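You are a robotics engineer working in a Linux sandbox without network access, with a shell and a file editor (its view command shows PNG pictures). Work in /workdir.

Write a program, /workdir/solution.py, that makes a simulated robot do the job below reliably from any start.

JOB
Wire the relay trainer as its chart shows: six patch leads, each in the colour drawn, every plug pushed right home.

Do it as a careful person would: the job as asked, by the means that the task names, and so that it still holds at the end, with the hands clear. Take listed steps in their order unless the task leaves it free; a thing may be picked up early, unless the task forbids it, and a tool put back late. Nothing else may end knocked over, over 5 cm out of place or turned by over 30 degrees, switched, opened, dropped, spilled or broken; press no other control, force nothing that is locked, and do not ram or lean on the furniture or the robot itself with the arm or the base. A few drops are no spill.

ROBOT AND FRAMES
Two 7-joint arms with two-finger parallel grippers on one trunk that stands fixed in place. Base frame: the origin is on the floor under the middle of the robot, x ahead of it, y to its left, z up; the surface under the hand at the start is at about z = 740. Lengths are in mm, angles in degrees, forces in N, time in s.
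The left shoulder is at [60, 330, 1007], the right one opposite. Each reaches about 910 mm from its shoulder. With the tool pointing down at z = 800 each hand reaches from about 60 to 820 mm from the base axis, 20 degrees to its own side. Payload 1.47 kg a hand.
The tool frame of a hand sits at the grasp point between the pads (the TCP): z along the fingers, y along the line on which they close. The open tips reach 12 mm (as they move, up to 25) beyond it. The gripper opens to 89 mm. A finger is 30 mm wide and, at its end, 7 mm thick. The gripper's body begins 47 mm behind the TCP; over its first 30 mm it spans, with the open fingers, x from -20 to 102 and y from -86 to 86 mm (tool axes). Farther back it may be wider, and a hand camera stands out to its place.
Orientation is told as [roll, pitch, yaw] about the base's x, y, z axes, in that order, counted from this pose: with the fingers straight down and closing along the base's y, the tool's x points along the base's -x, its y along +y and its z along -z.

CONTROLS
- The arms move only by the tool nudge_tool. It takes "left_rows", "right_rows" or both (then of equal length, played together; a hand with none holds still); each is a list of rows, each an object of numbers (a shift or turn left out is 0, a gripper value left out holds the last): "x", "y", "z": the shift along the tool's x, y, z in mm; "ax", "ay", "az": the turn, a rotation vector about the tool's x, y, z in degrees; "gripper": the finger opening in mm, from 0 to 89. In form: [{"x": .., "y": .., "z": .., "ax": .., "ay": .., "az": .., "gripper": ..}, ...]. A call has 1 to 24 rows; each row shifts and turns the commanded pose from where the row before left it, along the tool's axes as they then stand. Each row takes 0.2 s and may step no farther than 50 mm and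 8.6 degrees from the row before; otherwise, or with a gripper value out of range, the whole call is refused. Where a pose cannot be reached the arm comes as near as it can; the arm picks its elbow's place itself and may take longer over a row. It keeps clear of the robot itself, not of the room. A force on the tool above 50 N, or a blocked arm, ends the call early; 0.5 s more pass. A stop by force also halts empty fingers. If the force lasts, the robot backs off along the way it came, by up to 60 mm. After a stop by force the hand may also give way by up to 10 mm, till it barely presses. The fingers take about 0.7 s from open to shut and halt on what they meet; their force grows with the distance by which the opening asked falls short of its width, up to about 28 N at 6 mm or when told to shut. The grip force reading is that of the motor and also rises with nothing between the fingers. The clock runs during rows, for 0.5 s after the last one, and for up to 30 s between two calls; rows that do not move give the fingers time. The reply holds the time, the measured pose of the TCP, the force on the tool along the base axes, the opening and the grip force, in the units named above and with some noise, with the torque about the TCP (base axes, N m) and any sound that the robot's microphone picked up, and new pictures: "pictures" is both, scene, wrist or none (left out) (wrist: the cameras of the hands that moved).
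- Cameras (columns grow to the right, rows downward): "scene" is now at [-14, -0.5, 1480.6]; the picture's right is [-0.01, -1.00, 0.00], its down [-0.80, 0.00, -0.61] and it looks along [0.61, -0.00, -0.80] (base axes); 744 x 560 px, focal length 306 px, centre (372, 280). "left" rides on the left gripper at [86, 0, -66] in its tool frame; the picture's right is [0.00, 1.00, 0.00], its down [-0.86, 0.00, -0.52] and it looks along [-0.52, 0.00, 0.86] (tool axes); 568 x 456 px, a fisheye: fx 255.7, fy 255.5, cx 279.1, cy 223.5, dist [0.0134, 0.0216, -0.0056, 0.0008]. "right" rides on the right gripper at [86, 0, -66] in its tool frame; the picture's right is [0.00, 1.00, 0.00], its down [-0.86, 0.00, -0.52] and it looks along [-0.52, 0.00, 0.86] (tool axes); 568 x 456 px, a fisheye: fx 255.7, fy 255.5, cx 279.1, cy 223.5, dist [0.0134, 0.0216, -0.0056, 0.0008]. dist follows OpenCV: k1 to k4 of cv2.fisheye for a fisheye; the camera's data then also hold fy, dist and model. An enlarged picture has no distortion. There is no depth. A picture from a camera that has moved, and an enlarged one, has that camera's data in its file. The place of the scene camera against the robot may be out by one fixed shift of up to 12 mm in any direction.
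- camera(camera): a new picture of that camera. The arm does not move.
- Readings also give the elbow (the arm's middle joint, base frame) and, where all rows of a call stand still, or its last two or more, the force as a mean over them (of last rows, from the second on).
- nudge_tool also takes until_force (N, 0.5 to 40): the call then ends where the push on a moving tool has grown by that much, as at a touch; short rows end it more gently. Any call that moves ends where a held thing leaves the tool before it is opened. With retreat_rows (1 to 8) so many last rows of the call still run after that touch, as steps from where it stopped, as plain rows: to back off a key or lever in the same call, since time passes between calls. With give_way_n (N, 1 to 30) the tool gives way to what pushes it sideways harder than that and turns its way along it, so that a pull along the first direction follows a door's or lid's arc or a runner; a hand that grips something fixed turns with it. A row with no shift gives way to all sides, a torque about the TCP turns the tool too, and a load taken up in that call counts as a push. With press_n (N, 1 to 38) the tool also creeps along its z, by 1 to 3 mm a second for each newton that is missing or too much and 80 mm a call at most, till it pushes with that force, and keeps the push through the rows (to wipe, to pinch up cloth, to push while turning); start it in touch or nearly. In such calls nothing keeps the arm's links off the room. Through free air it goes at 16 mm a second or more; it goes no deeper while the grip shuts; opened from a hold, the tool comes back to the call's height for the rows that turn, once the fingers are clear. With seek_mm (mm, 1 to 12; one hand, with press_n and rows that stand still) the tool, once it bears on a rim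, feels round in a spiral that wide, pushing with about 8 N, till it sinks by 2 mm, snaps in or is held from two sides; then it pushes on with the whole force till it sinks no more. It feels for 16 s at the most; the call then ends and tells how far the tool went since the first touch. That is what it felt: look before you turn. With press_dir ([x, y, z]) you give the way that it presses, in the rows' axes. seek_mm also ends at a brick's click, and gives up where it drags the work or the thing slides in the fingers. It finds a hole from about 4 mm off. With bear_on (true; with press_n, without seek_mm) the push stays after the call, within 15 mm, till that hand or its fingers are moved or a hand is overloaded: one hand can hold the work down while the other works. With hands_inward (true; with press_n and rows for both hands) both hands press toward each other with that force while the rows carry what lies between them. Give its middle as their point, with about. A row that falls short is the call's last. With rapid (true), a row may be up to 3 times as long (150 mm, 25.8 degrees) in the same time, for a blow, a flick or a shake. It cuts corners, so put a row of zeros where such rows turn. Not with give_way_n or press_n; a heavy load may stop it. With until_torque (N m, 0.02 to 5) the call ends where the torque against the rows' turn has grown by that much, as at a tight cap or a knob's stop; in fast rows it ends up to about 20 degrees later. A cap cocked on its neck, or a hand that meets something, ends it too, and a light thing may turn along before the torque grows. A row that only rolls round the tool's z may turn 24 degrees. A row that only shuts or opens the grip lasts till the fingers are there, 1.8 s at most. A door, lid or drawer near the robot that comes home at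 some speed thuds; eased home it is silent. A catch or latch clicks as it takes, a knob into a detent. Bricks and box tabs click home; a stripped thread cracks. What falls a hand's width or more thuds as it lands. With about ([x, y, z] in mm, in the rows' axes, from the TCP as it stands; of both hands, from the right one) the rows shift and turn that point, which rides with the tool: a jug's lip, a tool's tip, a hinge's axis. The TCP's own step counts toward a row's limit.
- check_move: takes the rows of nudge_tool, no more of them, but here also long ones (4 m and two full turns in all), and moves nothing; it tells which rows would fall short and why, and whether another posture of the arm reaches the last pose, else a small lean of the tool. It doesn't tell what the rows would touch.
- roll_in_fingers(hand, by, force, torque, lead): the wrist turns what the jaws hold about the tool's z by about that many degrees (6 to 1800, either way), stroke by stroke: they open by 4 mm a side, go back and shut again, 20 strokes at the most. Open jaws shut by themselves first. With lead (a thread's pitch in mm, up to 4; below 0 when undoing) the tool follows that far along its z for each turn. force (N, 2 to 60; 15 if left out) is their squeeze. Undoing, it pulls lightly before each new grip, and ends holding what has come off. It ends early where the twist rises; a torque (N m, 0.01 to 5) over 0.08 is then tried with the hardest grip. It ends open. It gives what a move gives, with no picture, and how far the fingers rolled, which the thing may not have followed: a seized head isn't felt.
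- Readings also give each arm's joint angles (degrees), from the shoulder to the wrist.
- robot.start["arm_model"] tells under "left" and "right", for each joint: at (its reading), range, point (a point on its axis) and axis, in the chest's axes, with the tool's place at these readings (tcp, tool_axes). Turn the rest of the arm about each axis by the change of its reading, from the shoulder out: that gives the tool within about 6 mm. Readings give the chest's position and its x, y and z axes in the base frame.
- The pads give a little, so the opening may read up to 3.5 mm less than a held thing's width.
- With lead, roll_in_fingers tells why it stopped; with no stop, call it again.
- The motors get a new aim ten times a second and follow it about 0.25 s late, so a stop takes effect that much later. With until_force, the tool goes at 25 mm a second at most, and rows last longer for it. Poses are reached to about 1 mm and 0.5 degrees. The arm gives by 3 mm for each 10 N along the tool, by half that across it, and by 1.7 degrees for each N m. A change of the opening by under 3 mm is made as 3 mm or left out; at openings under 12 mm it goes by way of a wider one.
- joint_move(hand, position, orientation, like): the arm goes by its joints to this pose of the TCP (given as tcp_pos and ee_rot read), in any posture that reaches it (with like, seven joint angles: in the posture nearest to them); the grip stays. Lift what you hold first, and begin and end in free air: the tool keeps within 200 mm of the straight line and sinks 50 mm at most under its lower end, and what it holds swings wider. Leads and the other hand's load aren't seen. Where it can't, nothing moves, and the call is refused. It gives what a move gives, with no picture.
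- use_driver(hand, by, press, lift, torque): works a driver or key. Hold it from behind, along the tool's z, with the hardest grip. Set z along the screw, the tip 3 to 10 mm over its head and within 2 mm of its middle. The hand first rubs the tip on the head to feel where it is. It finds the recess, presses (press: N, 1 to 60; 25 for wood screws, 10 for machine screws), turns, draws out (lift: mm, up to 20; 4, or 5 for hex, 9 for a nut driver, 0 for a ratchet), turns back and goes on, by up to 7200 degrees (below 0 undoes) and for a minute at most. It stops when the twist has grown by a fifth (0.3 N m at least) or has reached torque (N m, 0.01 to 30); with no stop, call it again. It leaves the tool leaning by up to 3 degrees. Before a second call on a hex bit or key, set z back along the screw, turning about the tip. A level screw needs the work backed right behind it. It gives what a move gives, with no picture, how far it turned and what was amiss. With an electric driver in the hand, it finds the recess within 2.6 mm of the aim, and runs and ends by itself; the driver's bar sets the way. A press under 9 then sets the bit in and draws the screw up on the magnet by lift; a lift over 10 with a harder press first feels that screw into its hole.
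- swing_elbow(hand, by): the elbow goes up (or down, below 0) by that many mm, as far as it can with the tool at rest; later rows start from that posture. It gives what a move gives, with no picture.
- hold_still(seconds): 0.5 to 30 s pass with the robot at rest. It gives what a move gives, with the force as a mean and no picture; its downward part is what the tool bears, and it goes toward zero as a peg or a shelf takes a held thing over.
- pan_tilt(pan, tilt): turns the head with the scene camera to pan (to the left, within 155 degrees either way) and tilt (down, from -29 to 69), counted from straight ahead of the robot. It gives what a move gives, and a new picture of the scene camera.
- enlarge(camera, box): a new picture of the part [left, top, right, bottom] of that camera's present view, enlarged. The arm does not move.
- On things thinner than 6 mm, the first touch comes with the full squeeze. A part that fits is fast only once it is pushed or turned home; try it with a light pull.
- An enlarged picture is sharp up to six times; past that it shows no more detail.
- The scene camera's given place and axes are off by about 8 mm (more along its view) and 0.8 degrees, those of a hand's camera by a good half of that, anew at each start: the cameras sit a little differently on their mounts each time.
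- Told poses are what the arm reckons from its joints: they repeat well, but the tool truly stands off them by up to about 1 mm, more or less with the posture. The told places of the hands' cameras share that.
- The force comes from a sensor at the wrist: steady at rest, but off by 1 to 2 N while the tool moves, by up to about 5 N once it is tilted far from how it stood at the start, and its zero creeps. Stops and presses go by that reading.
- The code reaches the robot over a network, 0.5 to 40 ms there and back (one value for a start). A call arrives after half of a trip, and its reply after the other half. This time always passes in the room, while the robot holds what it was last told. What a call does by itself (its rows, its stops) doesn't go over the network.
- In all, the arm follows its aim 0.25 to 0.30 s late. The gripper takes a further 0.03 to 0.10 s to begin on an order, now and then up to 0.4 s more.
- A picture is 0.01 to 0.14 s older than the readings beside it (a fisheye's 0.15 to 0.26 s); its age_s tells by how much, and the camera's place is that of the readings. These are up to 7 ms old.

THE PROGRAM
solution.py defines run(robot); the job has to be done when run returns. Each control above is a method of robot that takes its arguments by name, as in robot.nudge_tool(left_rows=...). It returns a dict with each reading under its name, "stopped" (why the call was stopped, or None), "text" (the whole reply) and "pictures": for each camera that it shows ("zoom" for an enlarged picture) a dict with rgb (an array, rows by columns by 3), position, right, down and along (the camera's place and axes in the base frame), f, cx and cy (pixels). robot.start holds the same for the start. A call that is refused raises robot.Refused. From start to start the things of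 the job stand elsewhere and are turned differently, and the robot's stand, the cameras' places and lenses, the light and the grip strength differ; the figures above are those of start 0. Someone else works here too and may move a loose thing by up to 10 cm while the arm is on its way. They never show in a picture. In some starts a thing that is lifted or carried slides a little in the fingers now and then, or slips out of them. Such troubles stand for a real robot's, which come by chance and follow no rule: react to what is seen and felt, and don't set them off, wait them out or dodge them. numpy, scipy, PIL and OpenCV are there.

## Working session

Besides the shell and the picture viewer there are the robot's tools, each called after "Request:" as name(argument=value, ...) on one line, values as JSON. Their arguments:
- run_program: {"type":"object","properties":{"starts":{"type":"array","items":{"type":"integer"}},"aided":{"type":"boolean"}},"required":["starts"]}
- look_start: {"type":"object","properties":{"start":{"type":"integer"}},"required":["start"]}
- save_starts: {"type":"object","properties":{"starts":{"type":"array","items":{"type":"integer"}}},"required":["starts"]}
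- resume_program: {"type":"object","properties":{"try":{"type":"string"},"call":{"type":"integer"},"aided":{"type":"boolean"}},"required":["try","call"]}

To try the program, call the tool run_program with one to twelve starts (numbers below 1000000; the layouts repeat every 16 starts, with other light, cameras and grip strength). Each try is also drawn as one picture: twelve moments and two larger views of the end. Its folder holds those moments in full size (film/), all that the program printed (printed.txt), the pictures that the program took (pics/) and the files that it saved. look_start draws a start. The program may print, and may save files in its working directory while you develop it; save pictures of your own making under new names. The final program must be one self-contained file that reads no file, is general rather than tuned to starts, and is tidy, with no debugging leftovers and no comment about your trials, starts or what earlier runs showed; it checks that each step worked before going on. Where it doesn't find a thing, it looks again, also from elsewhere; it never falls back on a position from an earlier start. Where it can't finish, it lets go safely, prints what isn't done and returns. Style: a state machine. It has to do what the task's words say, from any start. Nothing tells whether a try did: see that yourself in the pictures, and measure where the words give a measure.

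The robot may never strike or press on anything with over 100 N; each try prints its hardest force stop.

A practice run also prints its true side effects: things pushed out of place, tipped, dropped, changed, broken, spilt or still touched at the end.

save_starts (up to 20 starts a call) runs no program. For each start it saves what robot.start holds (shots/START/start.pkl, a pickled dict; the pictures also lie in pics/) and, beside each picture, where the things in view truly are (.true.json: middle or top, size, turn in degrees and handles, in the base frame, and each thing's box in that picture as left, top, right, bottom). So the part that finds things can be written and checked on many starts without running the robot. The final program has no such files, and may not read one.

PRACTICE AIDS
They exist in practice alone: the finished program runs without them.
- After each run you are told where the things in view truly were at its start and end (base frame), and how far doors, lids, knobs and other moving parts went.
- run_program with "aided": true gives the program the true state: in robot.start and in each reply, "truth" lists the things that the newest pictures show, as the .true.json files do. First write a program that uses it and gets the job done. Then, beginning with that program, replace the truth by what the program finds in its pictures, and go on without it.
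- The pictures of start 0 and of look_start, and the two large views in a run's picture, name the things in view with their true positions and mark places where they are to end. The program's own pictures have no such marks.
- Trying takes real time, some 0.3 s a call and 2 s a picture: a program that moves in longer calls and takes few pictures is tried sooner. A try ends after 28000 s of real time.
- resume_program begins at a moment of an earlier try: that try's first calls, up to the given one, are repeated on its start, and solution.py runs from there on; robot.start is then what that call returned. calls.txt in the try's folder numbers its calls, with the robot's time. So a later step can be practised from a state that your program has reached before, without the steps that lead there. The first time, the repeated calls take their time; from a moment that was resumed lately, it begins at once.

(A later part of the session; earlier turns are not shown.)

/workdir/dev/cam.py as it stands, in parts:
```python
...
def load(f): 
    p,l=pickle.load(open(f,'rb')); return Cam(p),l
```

```bash
cd /workdir/dev; cat > e35.py <<'EOF'
from fake import *
R=pickle.load(open('/tmp/det.pkl','rb'))
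A=np.array([x[4:] for x in R],float)
t=A[:,3]<8; f=A[:,3]>=25; o=~t&~f
for c,e,s in [(0.7,0.15,0),(0.7,0.25,0),(0.7,0.25,0.4),(0.7,0.25,0.45),(0.7,0.3,0.45),(0.75,0.3,0.42),(0.6,0.2,0.42)]:
    ok=(A[:,0]>c)&(A[:,1]>e)&(A[:,2]>s)
    print(c,e,s,'true lost near',(t&~ok&(A[:,5]>0)).sum(),'far',(t&~ok&(A[:,5]==0)).sum(),'off kept',(o&ok).sum(),'false kept',(f&ok).sum(), 'false kept near',(f&ok&(A[:,5]>0)).sum())
ok=(A[:,0]>0.7)&(A[:,1]>0.2)&(A[:,2]>0.4)
print('lost true')
for x,k,tt in zip(R,ok,t):
    if tt and not k: print(x[0],x[1],x[2],np.round(x[3].middle),np.round(x[4:9],2),x[9])
print('kept false')
for x,k,tt in zip(R,ok,f|o):
    if tt and k: print(x[0],x[1],x[2],np.round(x[3].middle),np.round(x[4:9],2),x[9])
EOF
python e35.py; cat e34.py; cat ed.py debug.py build.sh lim.py dbg.py fake.py
```

```text
0.7 0.15 0 true lost near 7 far 12 off kept 11 false kept 10 false kept near 0
0.7 0.25 0 true lost near 8 far 15 off kept 10 false kept 8 false kept near 0
0.7 0.25 0.4 true lost near 8 far 18 off kept 9 false kept 3 false kept near 0
0.7 0.25 0.45 true lost near 14 far 21 off kept 9 false kept 3 false kept near 0
0.7 0.3 0.45 true lost near 15 far 21 off kept 9 false kept 2 false kept near 0
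0.75 0.3 0.42 true lost near 18 far 25 off kept 9 false kept 1 false kept near 0
0.6 0.2 0.42 true lost near 7 far 11 off kept 10 false kept 10 false kept near 0
lost true
018_start0 32 yellow [598. 268. 747.] [1.   0.43 0.28 2.91 0.13] False
018_start1 265 yellow [395. 162. 747.] [0.9  0.1  0.56 0.04 1.45] True
018_start9 169 yellow [ 788. -321.  746.] [0.67 0.44 0.71 3.   0.16] True
018_start9 187 yellow [ 785. -324.  746.] [0.81 0.06 0.36 6.19 1.46] True
018_start9 195 yellow [ 788. -319.  746.] [0.67 0.62 0.49 3.65 0.15] True
020_start16 53 yellow [646. 264. 746.] [1.   0.39 0.27 1.21 0.16] False
020_start18 53 yellow [613. 189. 746.] [1.   0.43 0.38 1.71 0.13] False
020_start24 322 yellow [402. -73. 746.] [0.95 0.2  0.53 7.89 1.51] True
020_start25 1011 yellow [ 681. -415.  746.] [0.88 0.16 0.61 0.58 1.57] False
020_start25 1024 yellow [ 681. -415.  746.] [0.85 0.02 0.36 0.57 1.65] True
020_start25 204 yellow [ 784. -322.  746.] [0.62 0.37 0.69 0.65 0.17] True
020_start25 223 yellow [ 824. -263.  746.] [0.61 0.5  0.66 2.34 1.56] False
020_start25 259 yellow [ 681. -417.  746.] [0.79 0.19 0.41 2.8  1.62] False
020_start25 301 yellow [ 681. -415.  746.] [0.66 0.39 0.61 0.34 1.52] False
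020_start25 310 yellow [ 681. -415.  746.] [0.62 0.32 0.52 0.89 0.17] False
020_start25 524 yellow [ 681. -415.  746.] [0.92 0.1  0.63 0.4  1.64] False
020_start25 527 yellow [ 681. -414.  746.] [0.66 0.49 0.58 0.6  1.54] False
020_start25 539 yellow [ 682. -415.  746.] [0.66 0.44 0.51 0.37 1.64] False
020_start25 578 yellow [ 681. -414.  746.] [0.55 0.36 0.51 0.74 0.16] False
020_start25 605 yellow [ 682. -413.  746.] [0.59 0.41 0.78 1.34 0.16] False
020_start25 623 yellow [ 682. -415.  746.] [0.65 0.47 0.63 0.23 0.14] False
020_start25 728 yellow [ 685. -411.  746.] [0.92 0.07 0.24 4.98 1.53] False
020_start25 744 yellow [ 824. -263.  746.] [0.58 0.46 0.67 2.44 1.47] True
020_start25 914 yellow [ 824. -263.  746.] [0.58 0.46 0.67 2.28 1.42] False
020_start25 942 yellow [ 681. -414.  746.] [0.69 0.42 0.76 0.78 0.12] False
kept false
018_start2 130 red [445.  20. 746.] [0.98 0.77 0.48 8.13 1.43] True
018_start7 256 yellow [ 415. -150.  746.] [0.98 0.42 0.52 9.9  1.48] True
018_start8 315 red [593.  46. 791.] [ 1.    0.5   0.56 12.17  0.14] False
018_start8 423 yellow [ 630. -153.  746.] [ 0.7   0.47  0.54 39.43  1.45] False
018_start11 29 red [ 687. -390.  747.] [ 1.    0.89  0.79 10.38  0.25] False
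018_start11 29 red [ 735. -392.  747.] [ 1.    0.84  0.71 10.66  0.25] False
018_start11 29 yellow [ 791. -386.  747.] [ 1.    0.63  0.76 12.39  0.25] False
018_start11 29 yellow [ 839. -388.  747.] [ 1.    0.6   0.79 13.11  0.25] False
018_start11 31 blue [749.  96. 747.] [1.   0.99 0.81 8.31 1.35] False
018_start11 486 red [666.  98. 747.] [ 0.75  0.29  0.61 96.45  1.38] False
018_start11 486 yellow [712. -33. 792.] [  0.89   0.32   0.53 141.91   4.09] False
018_start11 499 red [ 630. -107.  792.] [ 1.    0.69  0.5  12.76  0.17] False
020_start17 441 yellow [ 616. -210.  746.] [ 0.8   0.24  0.54 35.06  4.13] False
020_start25 905 red [921. 154. 746.] [  1.     0.23   0.61 299.19   1.43] False
from fake import *
R=pickle.load(open('/tmp/det.pkl','rb'))
F=[x for x in R if x[7]>=8 and (x[4]<1.2 or x[5]>0.15)]
print(len(F), sum(x[0]=='020_start25' for x in F))
F=[x for x in F if x[0]!='020_start25']+[x for x in F if x[0]=='020_start25'][::4]
ims=[]
for x in F[:40]:
    s=Snap(glob.glob(f'/workdir/runs/{x[0]}/p{x[1]:03d}_*')[0]); v=s.view; size=190
    c=v.project(x[3]); k=size/2/(60*v.pixels_per_mm(x[3]))
    im=cv2.warpAffine(v.rgb,np.c_[k*np.eye(2),size/2-k*c],(size,size),flags=cv2.INTER_CUBIC)[...,::-1].copy()
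    cv2.putText(im,f'{x[0][1:3]}_{x[0][9:]}:{x[1]} {x[2][0]} d{x[7]:.0f}',(3,12),0,.42,(0,255,0),1); cv2.putText(im,f'm{x[4]:.1f} e{x[5]:.2f} s{x[6]:.2f}',(3,185),0,.42,(0,255,0),1); ims.append(im)
sheet(ims,8)
def sub(p, old, new, count=1):
    p='/workdir/dev/'+p; s=open(p).read()
    assert s.count(old)>=1, (p, old)
    open(p,'w').write(s.replace(old,new,count))
def between(p, a, b, new):
    p='/workdir/dev/'+p; s=open(p).read(); i=s.index(a); j=s.index(b,i) if b else len(s)
    open(p,'w').write(s[:i]+new+s[j:])
H,V,P,C,A,N,L,J=['src/'+n+'.py' for n in '0_head 1_view 2_plugs 3_chart 4_arm 5_hand 6_plan 7_job'.split()]


# ======================= development recorder (not part of the final program)
import pickle as _pk, time as _tm, functools as _ft, traceback as _tb, warnings as _w
_w.filterwarnings('ignore')
np.set_printoptions(precision=1, suppress=True, linewidth=200)
class _Rec:
    def __init__(s, r):
        s.r = r; s.start = r.start; s.Refused = r.Refused; s.n = 0; s.job = None; s.state = ''; s.truth = None; s.t = 0
    def __getattr__(s, name):
        def f(**k):
            s.n += 1
            try: rep = getattr(s.r, name)(**k)
            except s.r.Refused as e:
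                print(f'   #{s.n} {name} REFUSED {str(e)[:200]} {np.array(k.get("position",0))} {np.array(k.get("like",0))}'); raise
            s.t = rep.get('time_s', s.t)
            h = k.get('hand') or ('left' if 'left_rows' in k else 'right' if 'right_rows' in k else None)
            if h:
                opt = {a: b for a, b in k.items() if a in ('until_force', 'press_n')}
                heard = [l for l in rep['text'].split('\n') if l.startswith('heard')]
                q = np.round(rep[h + '_joint angles']).astype(int).tolist() if name == 'joint_move' else ''
                dq = int(np.abs(np.array(k['like']) - rep[h + '_joint angles']).max()) if 'like' in k else ''
                print(f"   #{s.n} {name[:5]} {h[0]} t{s.t:.0f} {rep[h+'_tcp_pos']} F{rep[h+'_force']} w{rep[h+'_gripper_width']} {'d%.1f' % (s.job.target[2] - s.job.held.out(Frame(np.array(rep[h+'_tcp_pos']), s.job.hand.pose.axes)).tip[2]) if s.state == 'start_plug' and s.job.held else ''} {opt or ''} {q} {dq} {heard or ''} {(rep['stopped'] or '')[:130]}")
            if rep.get('pictures'):
                s.truth = rep.get('truth')
                j = s.job; b = j.bench
                snap = dict(state=s.state, call=name, args=k, reply=rep, poses={h.side: (h.pose.origin, h.pose.axes) for h in j.hands}, errors={h.side: h.error for h in j.hands}, scene_error=j.scene_error, gains={'scene': j.scene_gains, **{h.side: h.gains for h in j.hands}},
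                            panel=b.panel and (b.panel.origin, b.panel.axes), chart=b.chart and (b.chart.origin, b.chart.axes),
                            plugs=[(p.colour, p.rod.tip, p.rod.axis, p.socket) for p in b.plugs],
                            plug=b.plugs.index(j.plug) if j.plug in b.plugs else None, socket=j.socket,
                            held=j.held and (j.held.tip, j.held.axis), hand=j.hand and j.hand.side)
                _pk.dump(snap, open(f'p{s.n:03d}_{s.state}.pkl', 'wb'))
            return rep
        return f
def _say(rod): return f'mid{rod.at(29.5)} az{azimuth_of(rod.axis):.0f} el{elevation_of(rod.axis):.0f}'
def _wrap(name):
    orig = getattr(Job, name)
    @_ft.wraps(orig)
    def g(self):
        R = self.robot; R.state = name; c0 = _tm.process_time()
        print(f'> {name}', (self.plug.colour, self.socket, _say(self.plug.rod)) if self.plug and name in ('find_plug', 'reach_plug', 'pinch_cord', 'pinch_plug', 'lay_aside') else '')
        nxt = orig(self)
        if name == 'hoist': print('   landing', _say(self.plug.mate.rod))
        if name == 'seat_plug': print('   home', self.socket, self.plug.home, 'bias', self.hand.bias)
        if name == 'calibrate': print('  err', [h.error.round(2).tolist() for h in self.hands], self.bench.panel.origin, self.bench.panel.yaw)
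        if name == 'read_chart': print('  ', self.wiring, self.scene_error, self.bench.chart.origin, self.bench.chart.yaw)
        if name == 'find_leads': print('  ', '; '.join(p.colour[0] + _say(p.rod) for p in self.bench.plugs))
        if name in ('reach_plug', 'pinch_cord') and self.pinch: print('  ', self.pinch.style, f'depth {self.pinch.depth:.1f} over {self.pinch.overhang:.0f}')
        if self.held and name in ('aim',): print('   held', self.held.tip, self.held.axis.round(3).tolist(), 'now', _say(self.held.out(self.hand.pose)), 'target', self.target)
        if R.truth and self.plug and name in ('find_plug', 'reach_plug', 'pinch_plug', 'aim'):
            ref = self.held.out(self.hand.pose).at(29.5) if self.held and name == 'aim' else self.plug.rod.at(29.5)
            T = R.truth['things'] if isinstance(R.truth, dict) else R.truth
            T = [t for t in T if t['name'] == self.plug.colour + ' plug']
            if T:
                t = min(T, key=lambda t: distance(t['centre'], ref)); print('   truth', t['centre'], t.get('tilt'), 'est-truth', ref - t['centre'])
        if _tm.process_time() - c0 > 4: print(f'   cpu {_tm.process_time() - c0:.0f}')
        return nxt
    setattr(Job, name, g)
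for _n, _f in list(vars(Job).items()):
    if callable(_f) and _f.__code__.co_argcount == 1 and _n not in ('run', 'holding', 'scene_plugs', 'depth', 'open_tasks', 'sinks', 'push_home', 'set_down', 'not_home'): _wrap(_n)
_sb = Job.setback
def _setback(self, what):
    print('  !! setback', self.setbacks, what); _sb(self, what)
Job.setback = _setback
Job.ROUNDS = 2
def _spy(name):
    orig = globals()[name]
    def g(*a, **k):
        r = orig(*a, **k); print(f'   {name} {_say(r[0])} share {r[1]:.2f}'); return r
    globals()[name] = g
_msp = measure_standing_plug
def measure_standing_plug(view, colour, rod):
    r = _msp(view, colour, rod); print('   standing', colour, rod.tip, np.round(r, 2).tolist()); return r
_spy('measure_lying_plug'); _spy('measure_held_plug')
def run(robot):
    import contextlib as _cl
    R = _Rec(robot); R.job = Job(R); t = _tm.time()
    with open('log.txt', 'w', buffering=1) as fh, _cl.redirect_stdout(fh):
        try: R.job.run()
        except Exception: print(_tb.format_exc())
        print('END calls', R.n, 'sim', R.t, 'real', round(_tm.time() - t))
    L = open('log.txt').read().split('\n')
    print('home', sum(p.home for p in R.job.bench.plugs), 'setbacks', sum('!! setback' in l for l in L), [l[:60] for l in L if l.startswith(('Not done', 'Trace', 'Stuck'))])
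_goto = Job.go_to
def _go_to(self, hand, *poses, **k):
    r = _goto(self, hand, *poses, **k)
    if self.robot.state == 'hoist':
        print('   hang', r, hand.pose.origin, self.socket, hand.joints.round())
    return r
Job.go_to = _go_to
#!/bin/bash
# build.sh [debug-file] -> solution.py ; dev/lib.py is the importable copy
cd /workdir/dev
cat src/[0-9]_*.py > lib.py
if [ -n "$1" ]; then cat lib.py "$@" > ../solution.py; else cp lib.py ../solution.py; fi
python3 -m py_compile ../solution.py && wc -l lib.py
_ch = Job.choose
def _choose(self):
    if len(self.bench.filled()) >= LIMIT: self.plug = None; return self.inspect
    return _ch(self)
Job.choose = _choose
LIMIT = 4
import pickle,glob,time,sys,os
from lib import *
np.set_printoptions(precision=2,suppress=True,linewidth=180)
GAINS=pickle.load(open('/workdir/dev/gains.pkl','rb')) if os.path.exists('/workdir/dev/gains.pkl') else {}
RUNS=[f'018_start{k}' for k in range(12)]+[f'020_start{k}' for k in (12,13,14,15,16,17,18,19,24,25,26,27)]
class Snap:
    def __init__(s,f):
        d=pickle.load(open(f,'rb')); s.__dict__.update(d); s.f=f
        cam=d['args'].get('camera','scene'); pic=list(d['reply']['pictures'].values())[0]
        s.tool=Frame(*d['poses'][cam]) if cam!='scene' else None
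        g=(d.get('gains') or GAINS.get(f.split('/')[-2],{})).get(cam,np.ones(3))
        s.view=View(pic,np.eye(3),d['scene_error'],g) if cam=='scene' else View(pic,s.tool.axes,d['errors'][cam],g)
        s.bench=b=Bench(); b.panel=d['panel'] and Frame(*d['panel']); b.chart=d['chart'] and Frame(*d['chart'])
        b.plugs=[Plug(c,Rod(t,a),socket=k) for c,t,a,k in d['plugs']]
        for i,p in enumerate(b.plugs): p.mate=b.plugs[i^1]
        s.P=None if d['plug'] is None else b.plugs[d['plug']]
        s.H=d['held'] and Rod(*d['held'])
        T=d['reply'].get('truth') or []; s.T=T['things'] if isinstance(T,dict) else T
    def true(s,rod,colour=None):
        T=[t for t in s.T if t['name']==(colour or s.P.colour)+' plug']
        if not T: return None
        t=min(T,key=lambda t:distance(t['centre'],rod.at(29.5))); return rod.at(29.5)-t['centre'],t.get('tilt')
def rundir(r): return sorted(glob.glob(f'/workdir/runs/{r}*'))[0]
def snap(r,n): return Snap(glob.glob(rundir(r)+f'/p{n:03d}_*.pkl')[0])
def snaps(r,state='',call=None):
    for f in sorted(glob.glob(rundir(r)+f'/p*_{state}*.pkl')):
        s=Snap(f)
        if call is None or s.call==call: yield s
def say(rod): return f'mid{rod.at(29.5)} az{azimuth_of(rod.axis):.1f} el{elevation_of(rod.axis):.1f}'
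def overlay(view,rod,held=False,size=420,half=45,text=''):
    c=view.project(rod.middle); k=size/2/(half*view.pixels_per_mm(rod.middle))
    im=cv2.warpAffine(view.rgb,np.c_[k*np.eye(2),size/2-k*c],(size,size),flags=cv2.INTER_CUBIC)[...,::-1].copy()
    for p in (view.project(plug_edges(rod,view.frame.origin,held)[0])-c)*k+size/2: cv2.circle(im,(int(p[0]*8),int(p[1]*8)),8,(0,255,0),-1,cv2.LINE_AA,3)
    cv2.putText(im,text,(3,14),0,.45,(255,255,255),1)
    return im
def sheet(ims,cols=4):
    h=max(i.shape[0] for i in ims);w=max(i.shape[1] for i in ims)
    ims=[np.pad(i,((0,h-i.shape[0]),(0,w-i.shape[1]),(0,0))) for i in ims]
    while len(ims)%cols: ims.append(np.zeros_like(ims[0]))
    cv2.imwrite('/workdir/v/m.png',np.vstack([np.hstack(ims[i:i+cols]) for i in range(0,len(ims),cols)]))
from dbg import *
import dbg
dbg.rundir=lambda r:f'/workdir/runs/{r}'
class Fake:
    class Refused(Exception): pass
    def __init__(s,k):
        s.start=pickle.load(open(f'/workdir/shots/{k%16}/start.pkl','rb')); s.arms={d:Arm(s.start,d) for d in('left','right')}
        s.q={d:np.array(s.start[d+'_joint angles'],float) for d in s.arms}; s.w=12.7; s.verbose=True
    def reply(s):
        r={'stopped':None,'text':''}
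        for d,a in s.arms.items():
            p=a.pose(s.q[d]); r[d+'_tcp_pos']=p.origin; r[d+'_ee_rot']=Rotation.from_matrix(p.axes@TOOL_DOWN).as_euler('xyz',degrees=True); r[d+'_joint angles']=s.q[d].copy(); r[d+'_gripper_width']=s.w
        return r
    def joint_move(s,hand,like,**k):
        s.q[hand]=np.array(like); 
        if s.verbose: print('  jm',hand,np.round(k['position']),s.q[hand].round())
        return s.reply()
    def place(s,hand,pose,seed):
        q,ok=s.arms[hand].solve(pose.origin[None],pose.axes[None],[seed]); s.q[hand]=q[0]; return ok[0]
    def nudge_tool(s,**k):
        d='left' if 'left_rows' in k else 'right'; p=s.arms[d].pose(s.q[d])
        for r in k[d+'_rows']:
            p=Frame(p.out([r.get(a,0) for a in 'xyz']),p.axes@turn([r.get(a,0) for a in('ax','ay','az')])); s.place(d,p,s.q[d])
        if s.verbose: print('  nudge',d,p.origin.round())
        return s.reply()
def job_at(run,n,joints,held=True,lift=70):
    s=snap(run,n); k=int(run.split('start')[1]); F=Fake(k); j=Job(F); j.bench=s.bench; j.plug=s.P; j.socket=s.socket; j.sockets=[s.socket]
    j.hand=j.hands[s.hand=='right']; F.q[s.hand]=np.array(joints,float)
    if held:
        j.pinch=make_pinch(s.P.rod,STYLES[0],s.bench.relief(1.5,without=[s.P])); j.held=j.pinch.held
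        F.place(s.hand,j.pinch.pose.shifted(lift*UP),joints)
    for h in j.hands: h.reply=F.reply()
    return j,F,s
```

```bash
cd /workdir/dev; cat > e35.py <<'EOF'
from fake import *
R=pickle.load(open('/tmp/det.pkl','rb'))
A=np.array([x[4:] for x in R],float)
t=A[:,3]<8; f=A[:,3]>=25; o=~t&~f
for name,S,ths in (('c+e',A[:,0]+np.minimum(A[:,1],0.5),(0.85,0.9,0.95,1,1.05,1.1)),('c+e+s',A[:,0]+np.minimum(A[:,1],0.5)+A[:,2],(1.3,1.4,1.45,1.5,1.55,1.6)),('c+e+2s',A[:,0]+np.minimum(A[:,1],0.5)+2*A[:,2],(1.8,1.9,2,2.1,2.2))):
  for th in ths:
    ok=S>th
    print(name,th,'true lost near',(t&~ok&(A[:,5]>0)).sum(),'far',(t&~ok&(A[:,5]==0)).sum(),'off kept',(o&ok).sum(),'false kept',(f&ok).sum(), 'false kept near',(f&ok&(A[:,5]>0)).sum())
EOF
python e35.py
```

```text
c+e 0.85 true lost near 0 far 0 off kept 19 false kept 46 false kept near 4
c+e 0.9 true lost near 2 far 0 off kept 16 false kept 43 false kept near 4
c+e 0.95 true lost near 2 far 2 off kept 15 false kept 37 false kept near 4
c+e 1 true lost near 3 far 5 off kept 14 false kept 27 false kept near 4
c+e 1.05 true lost near 5 far 11 off kept 12 false kept 15 false kept near 0
c+e 1.1 true lost near 6 far 12 off kept 12 false kept 9 false kept near 0
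c+e+s 1.3 true lost near 2 far 1 off kept 19 false kept 43 false kept near 4
c+e+s 1.4 true lost near 2 far 2 off kept 16 false kept 28 false kept near 1
c+e+s 1.45 true lost near 2 far 3 off kept 15 false kept 19 false kept near 0
c+e+s 1.5 true lost near 2 far 5 off kept 13 false kept 16 false kept near 0
c+e+s 1.55 true lost near 2 far 6 off kept 12 false kept 13 false kept near 0
c+e+s 1.6 true lost near 3 far 6 off kept 10 false kept 8 false kept near 0
c+e+2s 1.8 true lost near 2 far 2 off kept 17 false kept 29 false kept near 1
c+e+2s 1.9 true lost near 2 far 3 off kept 17 false kept 22 false kept near 0
c+e+2s 2 true lost near 2 far 7 off kept 13 false kept 17 false kept near 0
c+e+2s 2.1 true lost near 2 far 8 off kept 11 false kept 12 false kept near 0
c+e+2s 2.2 true lost near 5 far 10 off kept 11 false kept 5 false kept near 0
```

```bash
cd /workdir/dev; grep -n -A22 "def push_home" src_018/7_job.py; grep -n -A12 "def press" src_018/5_hand.py; cat log.sh brief.sh; grep -A16 -m2 "> seat_plug" ../runs/018_start0/log.txt | cut -c1-220;  grep -A14 -m2 "> seat_plug" ../runs/020_start12/log.txt | cut -c1-260
```

```text
574:    def push_home(self):
575-        """Push harder by steps until the plug snaps in. False where it neither does nor is home already."""
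576-        hand, heard = self.hand, len(self.hand.sounds)
577-        for force, rock in (12, 0), (22, 0), (30, 0), (38, 0), (20, 1.5), (30, 0), (38, 0):
578-            hand.press(force, rows=10 if rock else 6, rock=rock)
579-            if "snap" in hand.sounds[heard:]:
580-                return True
581-        return -4 < hand.pose.out(FINGER_EDGE)[2] - self.plug.rod.at(SHOULDER)[2] < 2.2
582-
583-    # ---- states: checking
584-
585-    def inspect(self):
586-        """Look at all plugs that are in their sockets, and turn to any that may not be home."""
587-        for hand in self.hands:
588-            self.park(hand)
589-        view = self.scene(self.bench.block(TRAINER_BLOCKS[0]) + 20 * UP)
590-        self.track_panel(view)
591-        for plug in self.bench.plugs:
592-            if plug.socket:
593-                print("   standing", plug.socket, plug.home, np.round(measure_standing_plug(view, plug.colour, plug.rod), 2).tolist())
594-        popped = any("pop" in hand.sounds for hand in self.hands)
595-        for hand in self.hands:
596-            hand.sounds = ""
65:    def press(self, force, rows=6, rock=0.0):
66-        """Push straight down with this force for so many rows, giving way sideways or else rocking
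67-        to all sides by so many mm."""
68-        axes = self.pose.axes
69-        ways = [direction(90 * row) * rock for row in range(rows - 1)]
70-        steps = np.diff([np.zeros(3), *ways, np.zeros(3)], axis=0) @ axes
71-        return self.nudge([dict(zip("xyz", map(float, step))) for step in steps], press_n=force,
72-                          press_dir=(-UP @ axes).tolist(), **({} if rock else {"give_way_n": 1}))
73-
74-    def ease(self, route):
75-        """Go through these postures by rows that start and end gently. False where it was stopped."""
76-        postures = np.array([self.joints, *route])
77-        stages = len(route) * (1 - np.cos(np.linspace(0, np.pi, 22)[1:])) / 2
#!/bin/bash
# log.sh RUN [from] [to]
sed -e 's/stopped in row \([0-9]*\)[^:]*: the force on the tool changed.*/T\1/' -e "s/{'until_force': \([0-9]*\)}/uf\1/; s/{'press_n': \([0-9]*\)}/pn\1/; s/, / /g; s/  */ /g; s/nudge/n/; s/joint /j /" $(ls /workdir/runs/$1/log.txt 2>/dev/null || ls /workdir/runs/$1/printed.txt) | cut -c1-${W:-150} | sed -n "${2:-1},${3:-9999}p"
#!/bin/bash
# brief.sh RUN... : trouble only, with line numbers
for r in "$@"; do echo "=== $r"; /workdir/dev/log.sh $r | grep -nE '^> (pinch_cord|lay_aside|lost|search|put_off|return)|!!|home .* False|Stuck|Not done|END|Error|File|limit|blocked|heard|hang False' | grep -v "heard: snap'\]" | cut -c1-${W:-120}; done
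> seat_plug 
   #59 nudge r t99 [608.2, 61.0, 816.6] F[0.8, -0.2, -0.4] w23.8      
   #60 nudge r t100 [619.0, 65.1, 842.7] F[0.8, -0.8, 0.1] w23.8      
   #61 nudge r t101 [619.4, 66.6, 848.7] F[0.7, -0.1, -0.2] w23.8      
   #62 nudge r t102 [619.5, 66.6, 848.6] F[1.0, -0.1, 0.0] w5.9      
   #63 nudge r t104 [619.4, 67.0, 847.4] F[0.7, 0.0, 9.7] w5.9  {'press_n': 12}    
   #64 nudge r t106 [617.3, 66.3, 840.7] F[-0.6, -1.2, 15.8] w5.9  {'press_n': 22}   ['heard: snap'] 
   #65 nudge r t108 [617.1, 66.3, 840.8] F[1.9, 0.4, 2.7] w5.9  {'press_n': 2}    
   #66 nudge r t109 [615.9, 65.0, 837.9] F[0.9, -0.2, -0.1] w24.2      
   #67 nudge r t112 [542.8, 21.3, 917.4] F[0.9, -0.4, -0.3] w24.2      
   home S3 True bias [ 2.2 -0.6  0. ]
> choose 
> find_plug ('red', '+1', 'mid[398.6 108.2 747. ] az171 el0')
   #68 joint r t114 [461.5, -289.5, 958.2] F[0.8, 0.0, 0.1] w24.2   [2, -32, 5, 163, -4, 13, -7] 0  
   #69 joint r t116 [379.5, -600.4, 1000.4] F[0.0, 0.3, 0.1] w24.2   [-39, -11, -1, 123, 0, 68, -40] 1  
   #70 joint l t118 [372.7, 175.7, 900.2] F[0.0, 0.3, 0.5] w88.9   [18, -22, -1, 153, 25, 46, -90] 0  
   truth [416.0, 142.0, 749.0] 75 est-truth [-0.2 -1.1 -2. ]
--
> seat_plug 
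   #90 nudge l t148 [603.5, 175.9, 813.0] F[0.6, 1.3, 1.2] w23.8      
   #91 nudge l t150 [613.2, 175.4, 849.8] F[0.5, 1.2, 0.9] w23.8      
   #92 nudge l t151 [613.4, 175.2, 850.2] F[0.5, 1.3, 1.0] w23.8      
   #93 nudge l t152 [613.3, 175.3, 849.8] F[0.5, 1.5, 1.0] w5.5      
   #94 nudge l t154 [614.0, 175.2, 847.2] F[0.5, 1.2, 10.4] w5.5  {'press_n': 12}    
   #95 nudge l t155 [614.4, 175.5, 842.3] F[-0.7, 1.8, 20.8] w5.5  {'press_n': 22}   ['heard: snap'] 
   #96 nudge l t157 [613.2, 175.7, 842.2] F[2.4, 1.1, 3.9] w5.5  {'press_n': 2}    
   #97 nudge l t158 [612.4, 176.0, 841.1] F[0.6, 1.1, 1.1] w24.2      
   #98 nudge l t161 [526.9, 172.1, 920.2] F[0.3, 1.1, 1.0] w24.2      
   home +1 True bias [ 0.7 -0.7  0. ]
> choose 
> reach_plug ('red', '+2', 'mid[ 640.2 -259.4  747. ] az80 el-0')
   #99 joint l t165 [453.2, 386.5, 959.9] F[0.6, 0.5, 0.4] w24.2   [-11, -34, 5, 164, 27, 14, -32] 1  
   #100 joint l t167 [380.5, 599.8, 999.8] F[-0.2, -0.1, -0.3] w24.2   [-39, -11, -1, 123, 0, 68, -40] 1  
   #101 joint r t170 [638.6, -270.0, 853.5] F[-0.1, 0.0, 0.1] w24.2   [4, 26, -5, 103, 29, 51, 82] 0  
   Style(lean=20, roll=0, skew=0, flip=False) depth 6.5 over 0
> seat_plug 
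   #79 nudge l t128 [561.7, 164.0, 813.1] F[0.8, -2.7, 0.0] w23.5      
   #80 nudge l t129 [574.4, 165.7, 838.8] F[0.8, -2.4, -0.2] w23.5      
   #81 nudge l t130 [575.8, 165.0, 846.5] F[0.9, -2.3, -0.5] w23.5      
   #82 nudge l t131 [575.5, 165.0, 846.5] F[0.6, -2.4, -0.4] w5.5      
   #83 nudge l t133 [576.3, 164.5, 846.3] F[0.3, -2.5, 11.5] w5.5  {'press_n': 12}    
   #84 nudge l t135 [577.6, 164.4, 843.1] F[0.2, -2.2, 19.8] w5.9  {'press_n': 22}    
   #85 nudge l t137 [576.4, 164.8, 835.9] F[-0.6, -2.0, 29.7] w5.9  {'press_n': 30}   ['heard: snap'] 
   #86 nudge l t138 [575.3, 164.7, 834.9] F[1.0, -2.6, 37.0] w5.9  {'press_n': 38}    
   #87 nudge l t140 [570.4, 166.6, 811.6] F[0.7, -2.4, -0.4] w24.0      
   #88 nudge l t142 [483.7, 162.9, 888.6] F[0.8, -2.4, -0.3] w24.0      
   home +1 True bias [0.2 0.8 0. ]
> choose 
> find_plug ('red', 'S3', 'mid[430.6 330.8 746.4] az132 el0')
   #89 joint l t146 [371.2, 310.0, 904.3] F[0.5, -1.0, -0.2] w24.0   [11, -34, 0, 161, -18, 46, 67] 0  
--
> seat_plug 
   #114 nudge l t183 [566.3, 59.1, 811.7] F[0.9, -2.4, 0.0] w23.5      
   #115 nudge l t184 [578.5, 60.6, 842.1] F[0.6, -2.6, -0.2] w23.5      
   #116 nudge l t185 [579.7, 59.5, 848.2] F[0.5, -2.7, -0.9] w23.5      
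   #117 nudge l t186 [579.8, 59.8, 848.3] F[0.8, -2.3, -0.3] w5.5      
   #118 nudge l t188 [580.5, 58.7, 846.5] F[-0.5, -2.0, 12.1] w5.5  {'press_n': 12}    
   #119 nudge l t190 [580.5, 59.1, 842.0] F[-2.2, -0.9, 22.9] w5.5  {'press_n': 22}   ['heard: snap'] 
   #120 nudge l t192 [580.0, 59.6, 836.5] F[-1.9, -1.5, 28.3] w5.9  {'press_n': 30}    
   #121 nudge l t194 [578.9, 59.6, 835.4] F[-0.5, -2.6, 37.9] w5.9  {'press_n': 38}    
   #122 nudge l t195 [574.1, 62.1, 809.9] F[0.7, -2.7, 0.0] w24.0      
   #123 nudge l t198 [487.8, 58.5, 887.2] F[0.7, -2.7, -0.2] w24.0      
   home S3 True bias [0.3 0.6 0. ]
> choose 
> reach_plug ('red', '+2', 'mid[ 632.  -254.1  746.4] az77 el0')
   #124 joint l t202 [433.4, 329.2, 943.1] F[0.6, -1.3, -0.3] w24.0   [-2, -38, 8, 170, 43, 10, -36] 0  
```

```bash
cd /workdir/runs; for r in 018_start*; do grep -B6 -A4 -E "press_n.*(force|N)" $r/log.txt | cut -c1-260 | sed "s/^/$r /" ; done | head -60; grep -A60 "#29[0-9] " 020_start17/log.txt | cut -c1-200 | head -50
```

```text
018_start1    #146 nudge r t261 [557.2, 23.8, 817.3] F[0.4, -1.6, 5.9] w12.7 d10.1 {'press_n': 9}    
018_start1 > seat_plug 
018_start1    #147 nudge r t263 [557.2, 23.8, 817.2] F[1.7, -0.6, -1.5] w23.7      
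018_start1    #148 nudge r t264 [568.3, 26.8, 845.0] F[1.5, -0.9, -1.6] w23.7      
018_start1    #149 nudge r t265 [569.3, 27.9, 849.6] F[1.0, -0.5, -3.0] w23.7      
018_start1    #150 nudge r t266 [570.1, 27.6, 850.7] F[1.6, -0.3, -1.7] w5.6      
018_start1    #151 nudge r t268 [567.6, 27.4, 844.6] F[-0.7, -1.5, -1.8] w6.0  {'press_n': 12}    stopped in row 6 (right hand): the force on the tool passed its limit at 50 N (the readings are from after the stop); the commande
018_start1    #152 nudge r t270 [566.7, 27.3, 841.7] F[-0.5, -2.4, 16.3] w6.0  {'press_n': 22}    
018_start1    #153 nudge r t271 [565.4, 26.5, 836.9] F[0.0, -1.5, 27.7] w6.0  {'press_n': 30}   ['heard: snap'] 
018_start1    #154 nudge r t273 [564.5, 25.9, 837.0] F[1.9, 0.0, 2.9] w6.0  {'press_n': 2}    
018_start1    #155 nudge r t275 [564.5, 26.0, 837.0] F[1.9, -0.7, -1.7] w24.1      
018_start6    #139 nudge r t245 [631.9, -43.1, 836.4] F[1.6, -1.8, -2.1] w12.7 d-7.7     
018_start6    #140 nudge r t247 [631.3, -43.7, 825.6] F[2.3, -2.1, -1.5] w12.7 d2.7 {'until_force': 3}    stopped in row 8 (right hand): the force on the tool changed by as much as was asked; the commanded pose now lies on the row's lin
018_start6    #141 nudge r t248 [647.5, -38.3, 830.3] F[1.7, -1.8, -2.3] w12.7 d-4.2     
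018_start6    #142 nudge r t250 [646.9, -38.5, 825.4] F[1.8, -1.8, -1.7] w12.7 d0.7 {'until_force': 3}    stopped in row 5 (right hand): the force on the tool changed by as much as was asked; the commanded pose now lies on the row's lin
018_start6    #143 nudge r t251 [644.7, -38.4, 829.6] F[1.6, -1.8, -2.5] w12.7 d-3.5     
018_start6    #144 nudge r t253 [645.1, -38.4, 820.1] F[2.4, -2.1, -1.5] w12.7 d5.9 {'until_force': 3}    stopped in row 6 (right hand): the force on the tool changed by as much as was asked; the commanded pose now lies on the row's lin
018_start6    #145 nudge r t255 [644.9, -38.4, 811.8] F[3.9, -1.5, -3.0] w12.7 d14.2 {'press_n': 9}    stopped in row 7 (right hand): the force on the tool passed its limit at 50 N (the readings are from after the stop); the commande
018_start6 > seat_plug 
018_start6    #146 nudge r t256 [644.8, -38.5, 811.6] F[2.0, -1.8, -1.9] w23.9      
018_start6    #147 nudge r t258 [652.5, -37.0, 843.8] F[2.1, -2.2, -2.3] w23.9      
018_start6    #148 nudge r t258 [652.4, -36.1, 846.1] F[1.8, -2.3, -2.2] w23.9      
   #290 nudge l t503 [370.5, -80.2, 1075.2] F[0.1, 0.8, 0.4] w12.7      
   landing mid[ 373.4 -129.3  746. ] az-168 el0
> carry 
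   #291 joint l t505 [441.7, -88.6, 968.0] F[0.7, 0.5, 0.6] w12.7   [37, 1, 16, 133, 50, 3, -43] 1  
   #292 joint_move REFUSED it found no way there; nothing moved [513.  -98.8 860.4] [ 52.7  41.7   2.3 125.6  29.3 -59.4  -8. ]
   #293 nudge l t507 [513.3, -99.6, 860.3] F[0.9, 0.4, 0.8] w12.7      
> aim 
   measure_held_plug mid[ 0.9  0.7 24.9] az180 el20 share 0.93
   held [-26.8   0.8  35. ] [-0.939, 0.001, 0.343] now mid[ 533.9 -111.   852.7] az-125 el-90 target [581.9 -85.9 785. ]
   truth [533.0, -109.0, 852.0] 0 est-truth [ 0.9 -2.   0.7]
> start_plug 
   #298 nudge l t514 [548.1, -66.9, 830.1] F[1.2, 0.3, 1.1] w12.7 d-7.9     
   #299 nudge l t516 [548.7, -66.6, 823.5] F[1.4, 0.2, 1.8] w12.7 d-1.5 {'until_force': 3}    stopped in row 6 (left hand): the force on the tool changed by as much as was asked; the commanded pose no
   #300 nudge l t517 [559.8, -74.0, 827.6] F[1.0, 0.7, 1.0] w12.7 d-3.6     
   #301 nudge l t519 [560.3, -74.1, 822.5] F[0.9, -0.3, 1.1] w12.7 d1.7 {'until_force': 3}    stopped in row 6 (left hand): the force on the tool changed by as much as was asked; the commanded pose no
   #302 nudge l t520 [559.6, -75.0, 817.6] F[0.1, 0.5, 7.6] w12.7 d6.5 {'press_n': 9}    
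   #303 nudge l t522 [559.4, -75.0, 811.8] F[-0.4, 0.6, 13.9] w12.7 d12.0 {'press_n': 15}    
> seat_plug 
   #304 nudge l t524 [559.3, -75.1, 812.0] F[0.8, 0.1, 1.9] w23.6      
   #305 nudge l t526 [571.0, -82.0, 837.4] F[1.0, 0.6, 1.4] w23.6      
   #306 nudge l t527 [573.1, -83.7, 847.1] F[1.0, 0.4, 1.1] w23.6      
   #307 nudge l t528 [573.2, -83.6, 847.0] F[1.1, 0.6, 1.0] w5.6      
   #308 nudge l t530 [574.0, -84.0, 846.8] F[0.6, 0.9, 10.7] w5.6  {'press_n': 12}    
   #309 nudge l t532 [574.8, -84.3, 843.7] F[1.1, 0.8, 20.5] w5.6  {'press_n': 22}    
   #310 nudge l t533 [575.6, -84.1, 836.3] F[1.0, 1.7, 25.4] w5.9  {'press_n': 30}   ['heard: snap'] 
   #311 nudge l t535 [575.5, -83.9, 835.8] F[0.3, 1.0, 38.0] w5.9  {'press_n': 38}    
   #312 nudge l t536 [570.3, -80.3, 812.4] F[0.8, 0.7, 2.0] w23.9      stopped in row 1 (left hand): the force on the tool passed its limit at 127 N (the readings are from after the stop); the command
   #313 nudge l t539 [494.5, -39.4, 890.3] F[1.1, 0.3, 0.9] w23.9      
   home A1 True bias [0.4 0.1 0. ]
> choose 
> find_plug ('yellow', 'S4', 'mid[ 373.4 -129.3  746. ] az-168 el0')
   #314 joint l t542 [437.9, 279.8, 945.6] F[0.3, 0.6, 0.7] w23.9   [2, -36, 11, 169, 21, 10, -25] 1  
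   #315 joint l t544 [379.8, 600.6, 1000.2] F[0.0, 0.6, 0.5] w23.9   [-39, -11, -1, 123, 0, 68, -40] 1  
   #316 joint r t546 [346.0, -195.9, 899.5] F[0.0, 0.2, -0.4] w23.9   [16, -30, -1, 158, 23, 48, -90] 0  
   truth [381.0, -156.0, 749.0] 75 est-truth [-0.2 -1.6 -3. ]
> reach_plug ('yellow', 'S4', 'mid[ 380.8 -157.6  746. ] az162 el0')
   #319 joint r t550 [380.1, -600.6, 999.6] F[-0.3, 0.2, -0.3] w23.9   [-39, -11, -2, 123, 0, 68, -40] 0  
   #320 joint l t552 [385.8, 218.1, 925.7] F[-0.1, 0.8, 0.6] w23.9   [14, -14, 2, 138, 6, 66, -3] 0  
   #321 joint l t554 [391.6, -162.1, 852.1] F[0.1, 0.6, 0.7] w23.9   [53, 48, 1, 64, 6, 87, 19] 1  
   Style(lean=20, roll=0, skew=-15, flip=False) depth 6.5 over 0
   truth [381.0, -156.0, 749.0] 75 est-truth [-4.1  1.3 -3. ]
> pinch_plug ('yellow', 'S4', 'mid[ 376.9 -154.7  746. ] az164 el-0')
   #324 nudge l t557 [387.0, -158.1, 787.0] F[0.1, 0.7, 1.0] w28.8      
   measure_lying_plug mid[ 380.6 -157.3  749.4] az162 el-15 share 0.93
   #327 nudge l t561 [380.8, -156.8, 789.8] F[0.1, 0.6, 0.3] w28.8      
   #328 nudge l t563 [386.1, -160.5, 771.1] F[0.0, 0.8, 0.5] w28.8  {'until_force': 3}    
   #329 nudge l t564 [386.2, -160.4, 771.2] F[0.4, 0.6, 0.8] w12.7      
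   #330 nudge l t567 [384.9, -161.2, 841.6] F[0.0, 0.8, 0.2] w12.7      
   truth [381.0, -156.0, 749.0] 75 est-truth [-0.4 -1.3  0.4]
> carry 
```

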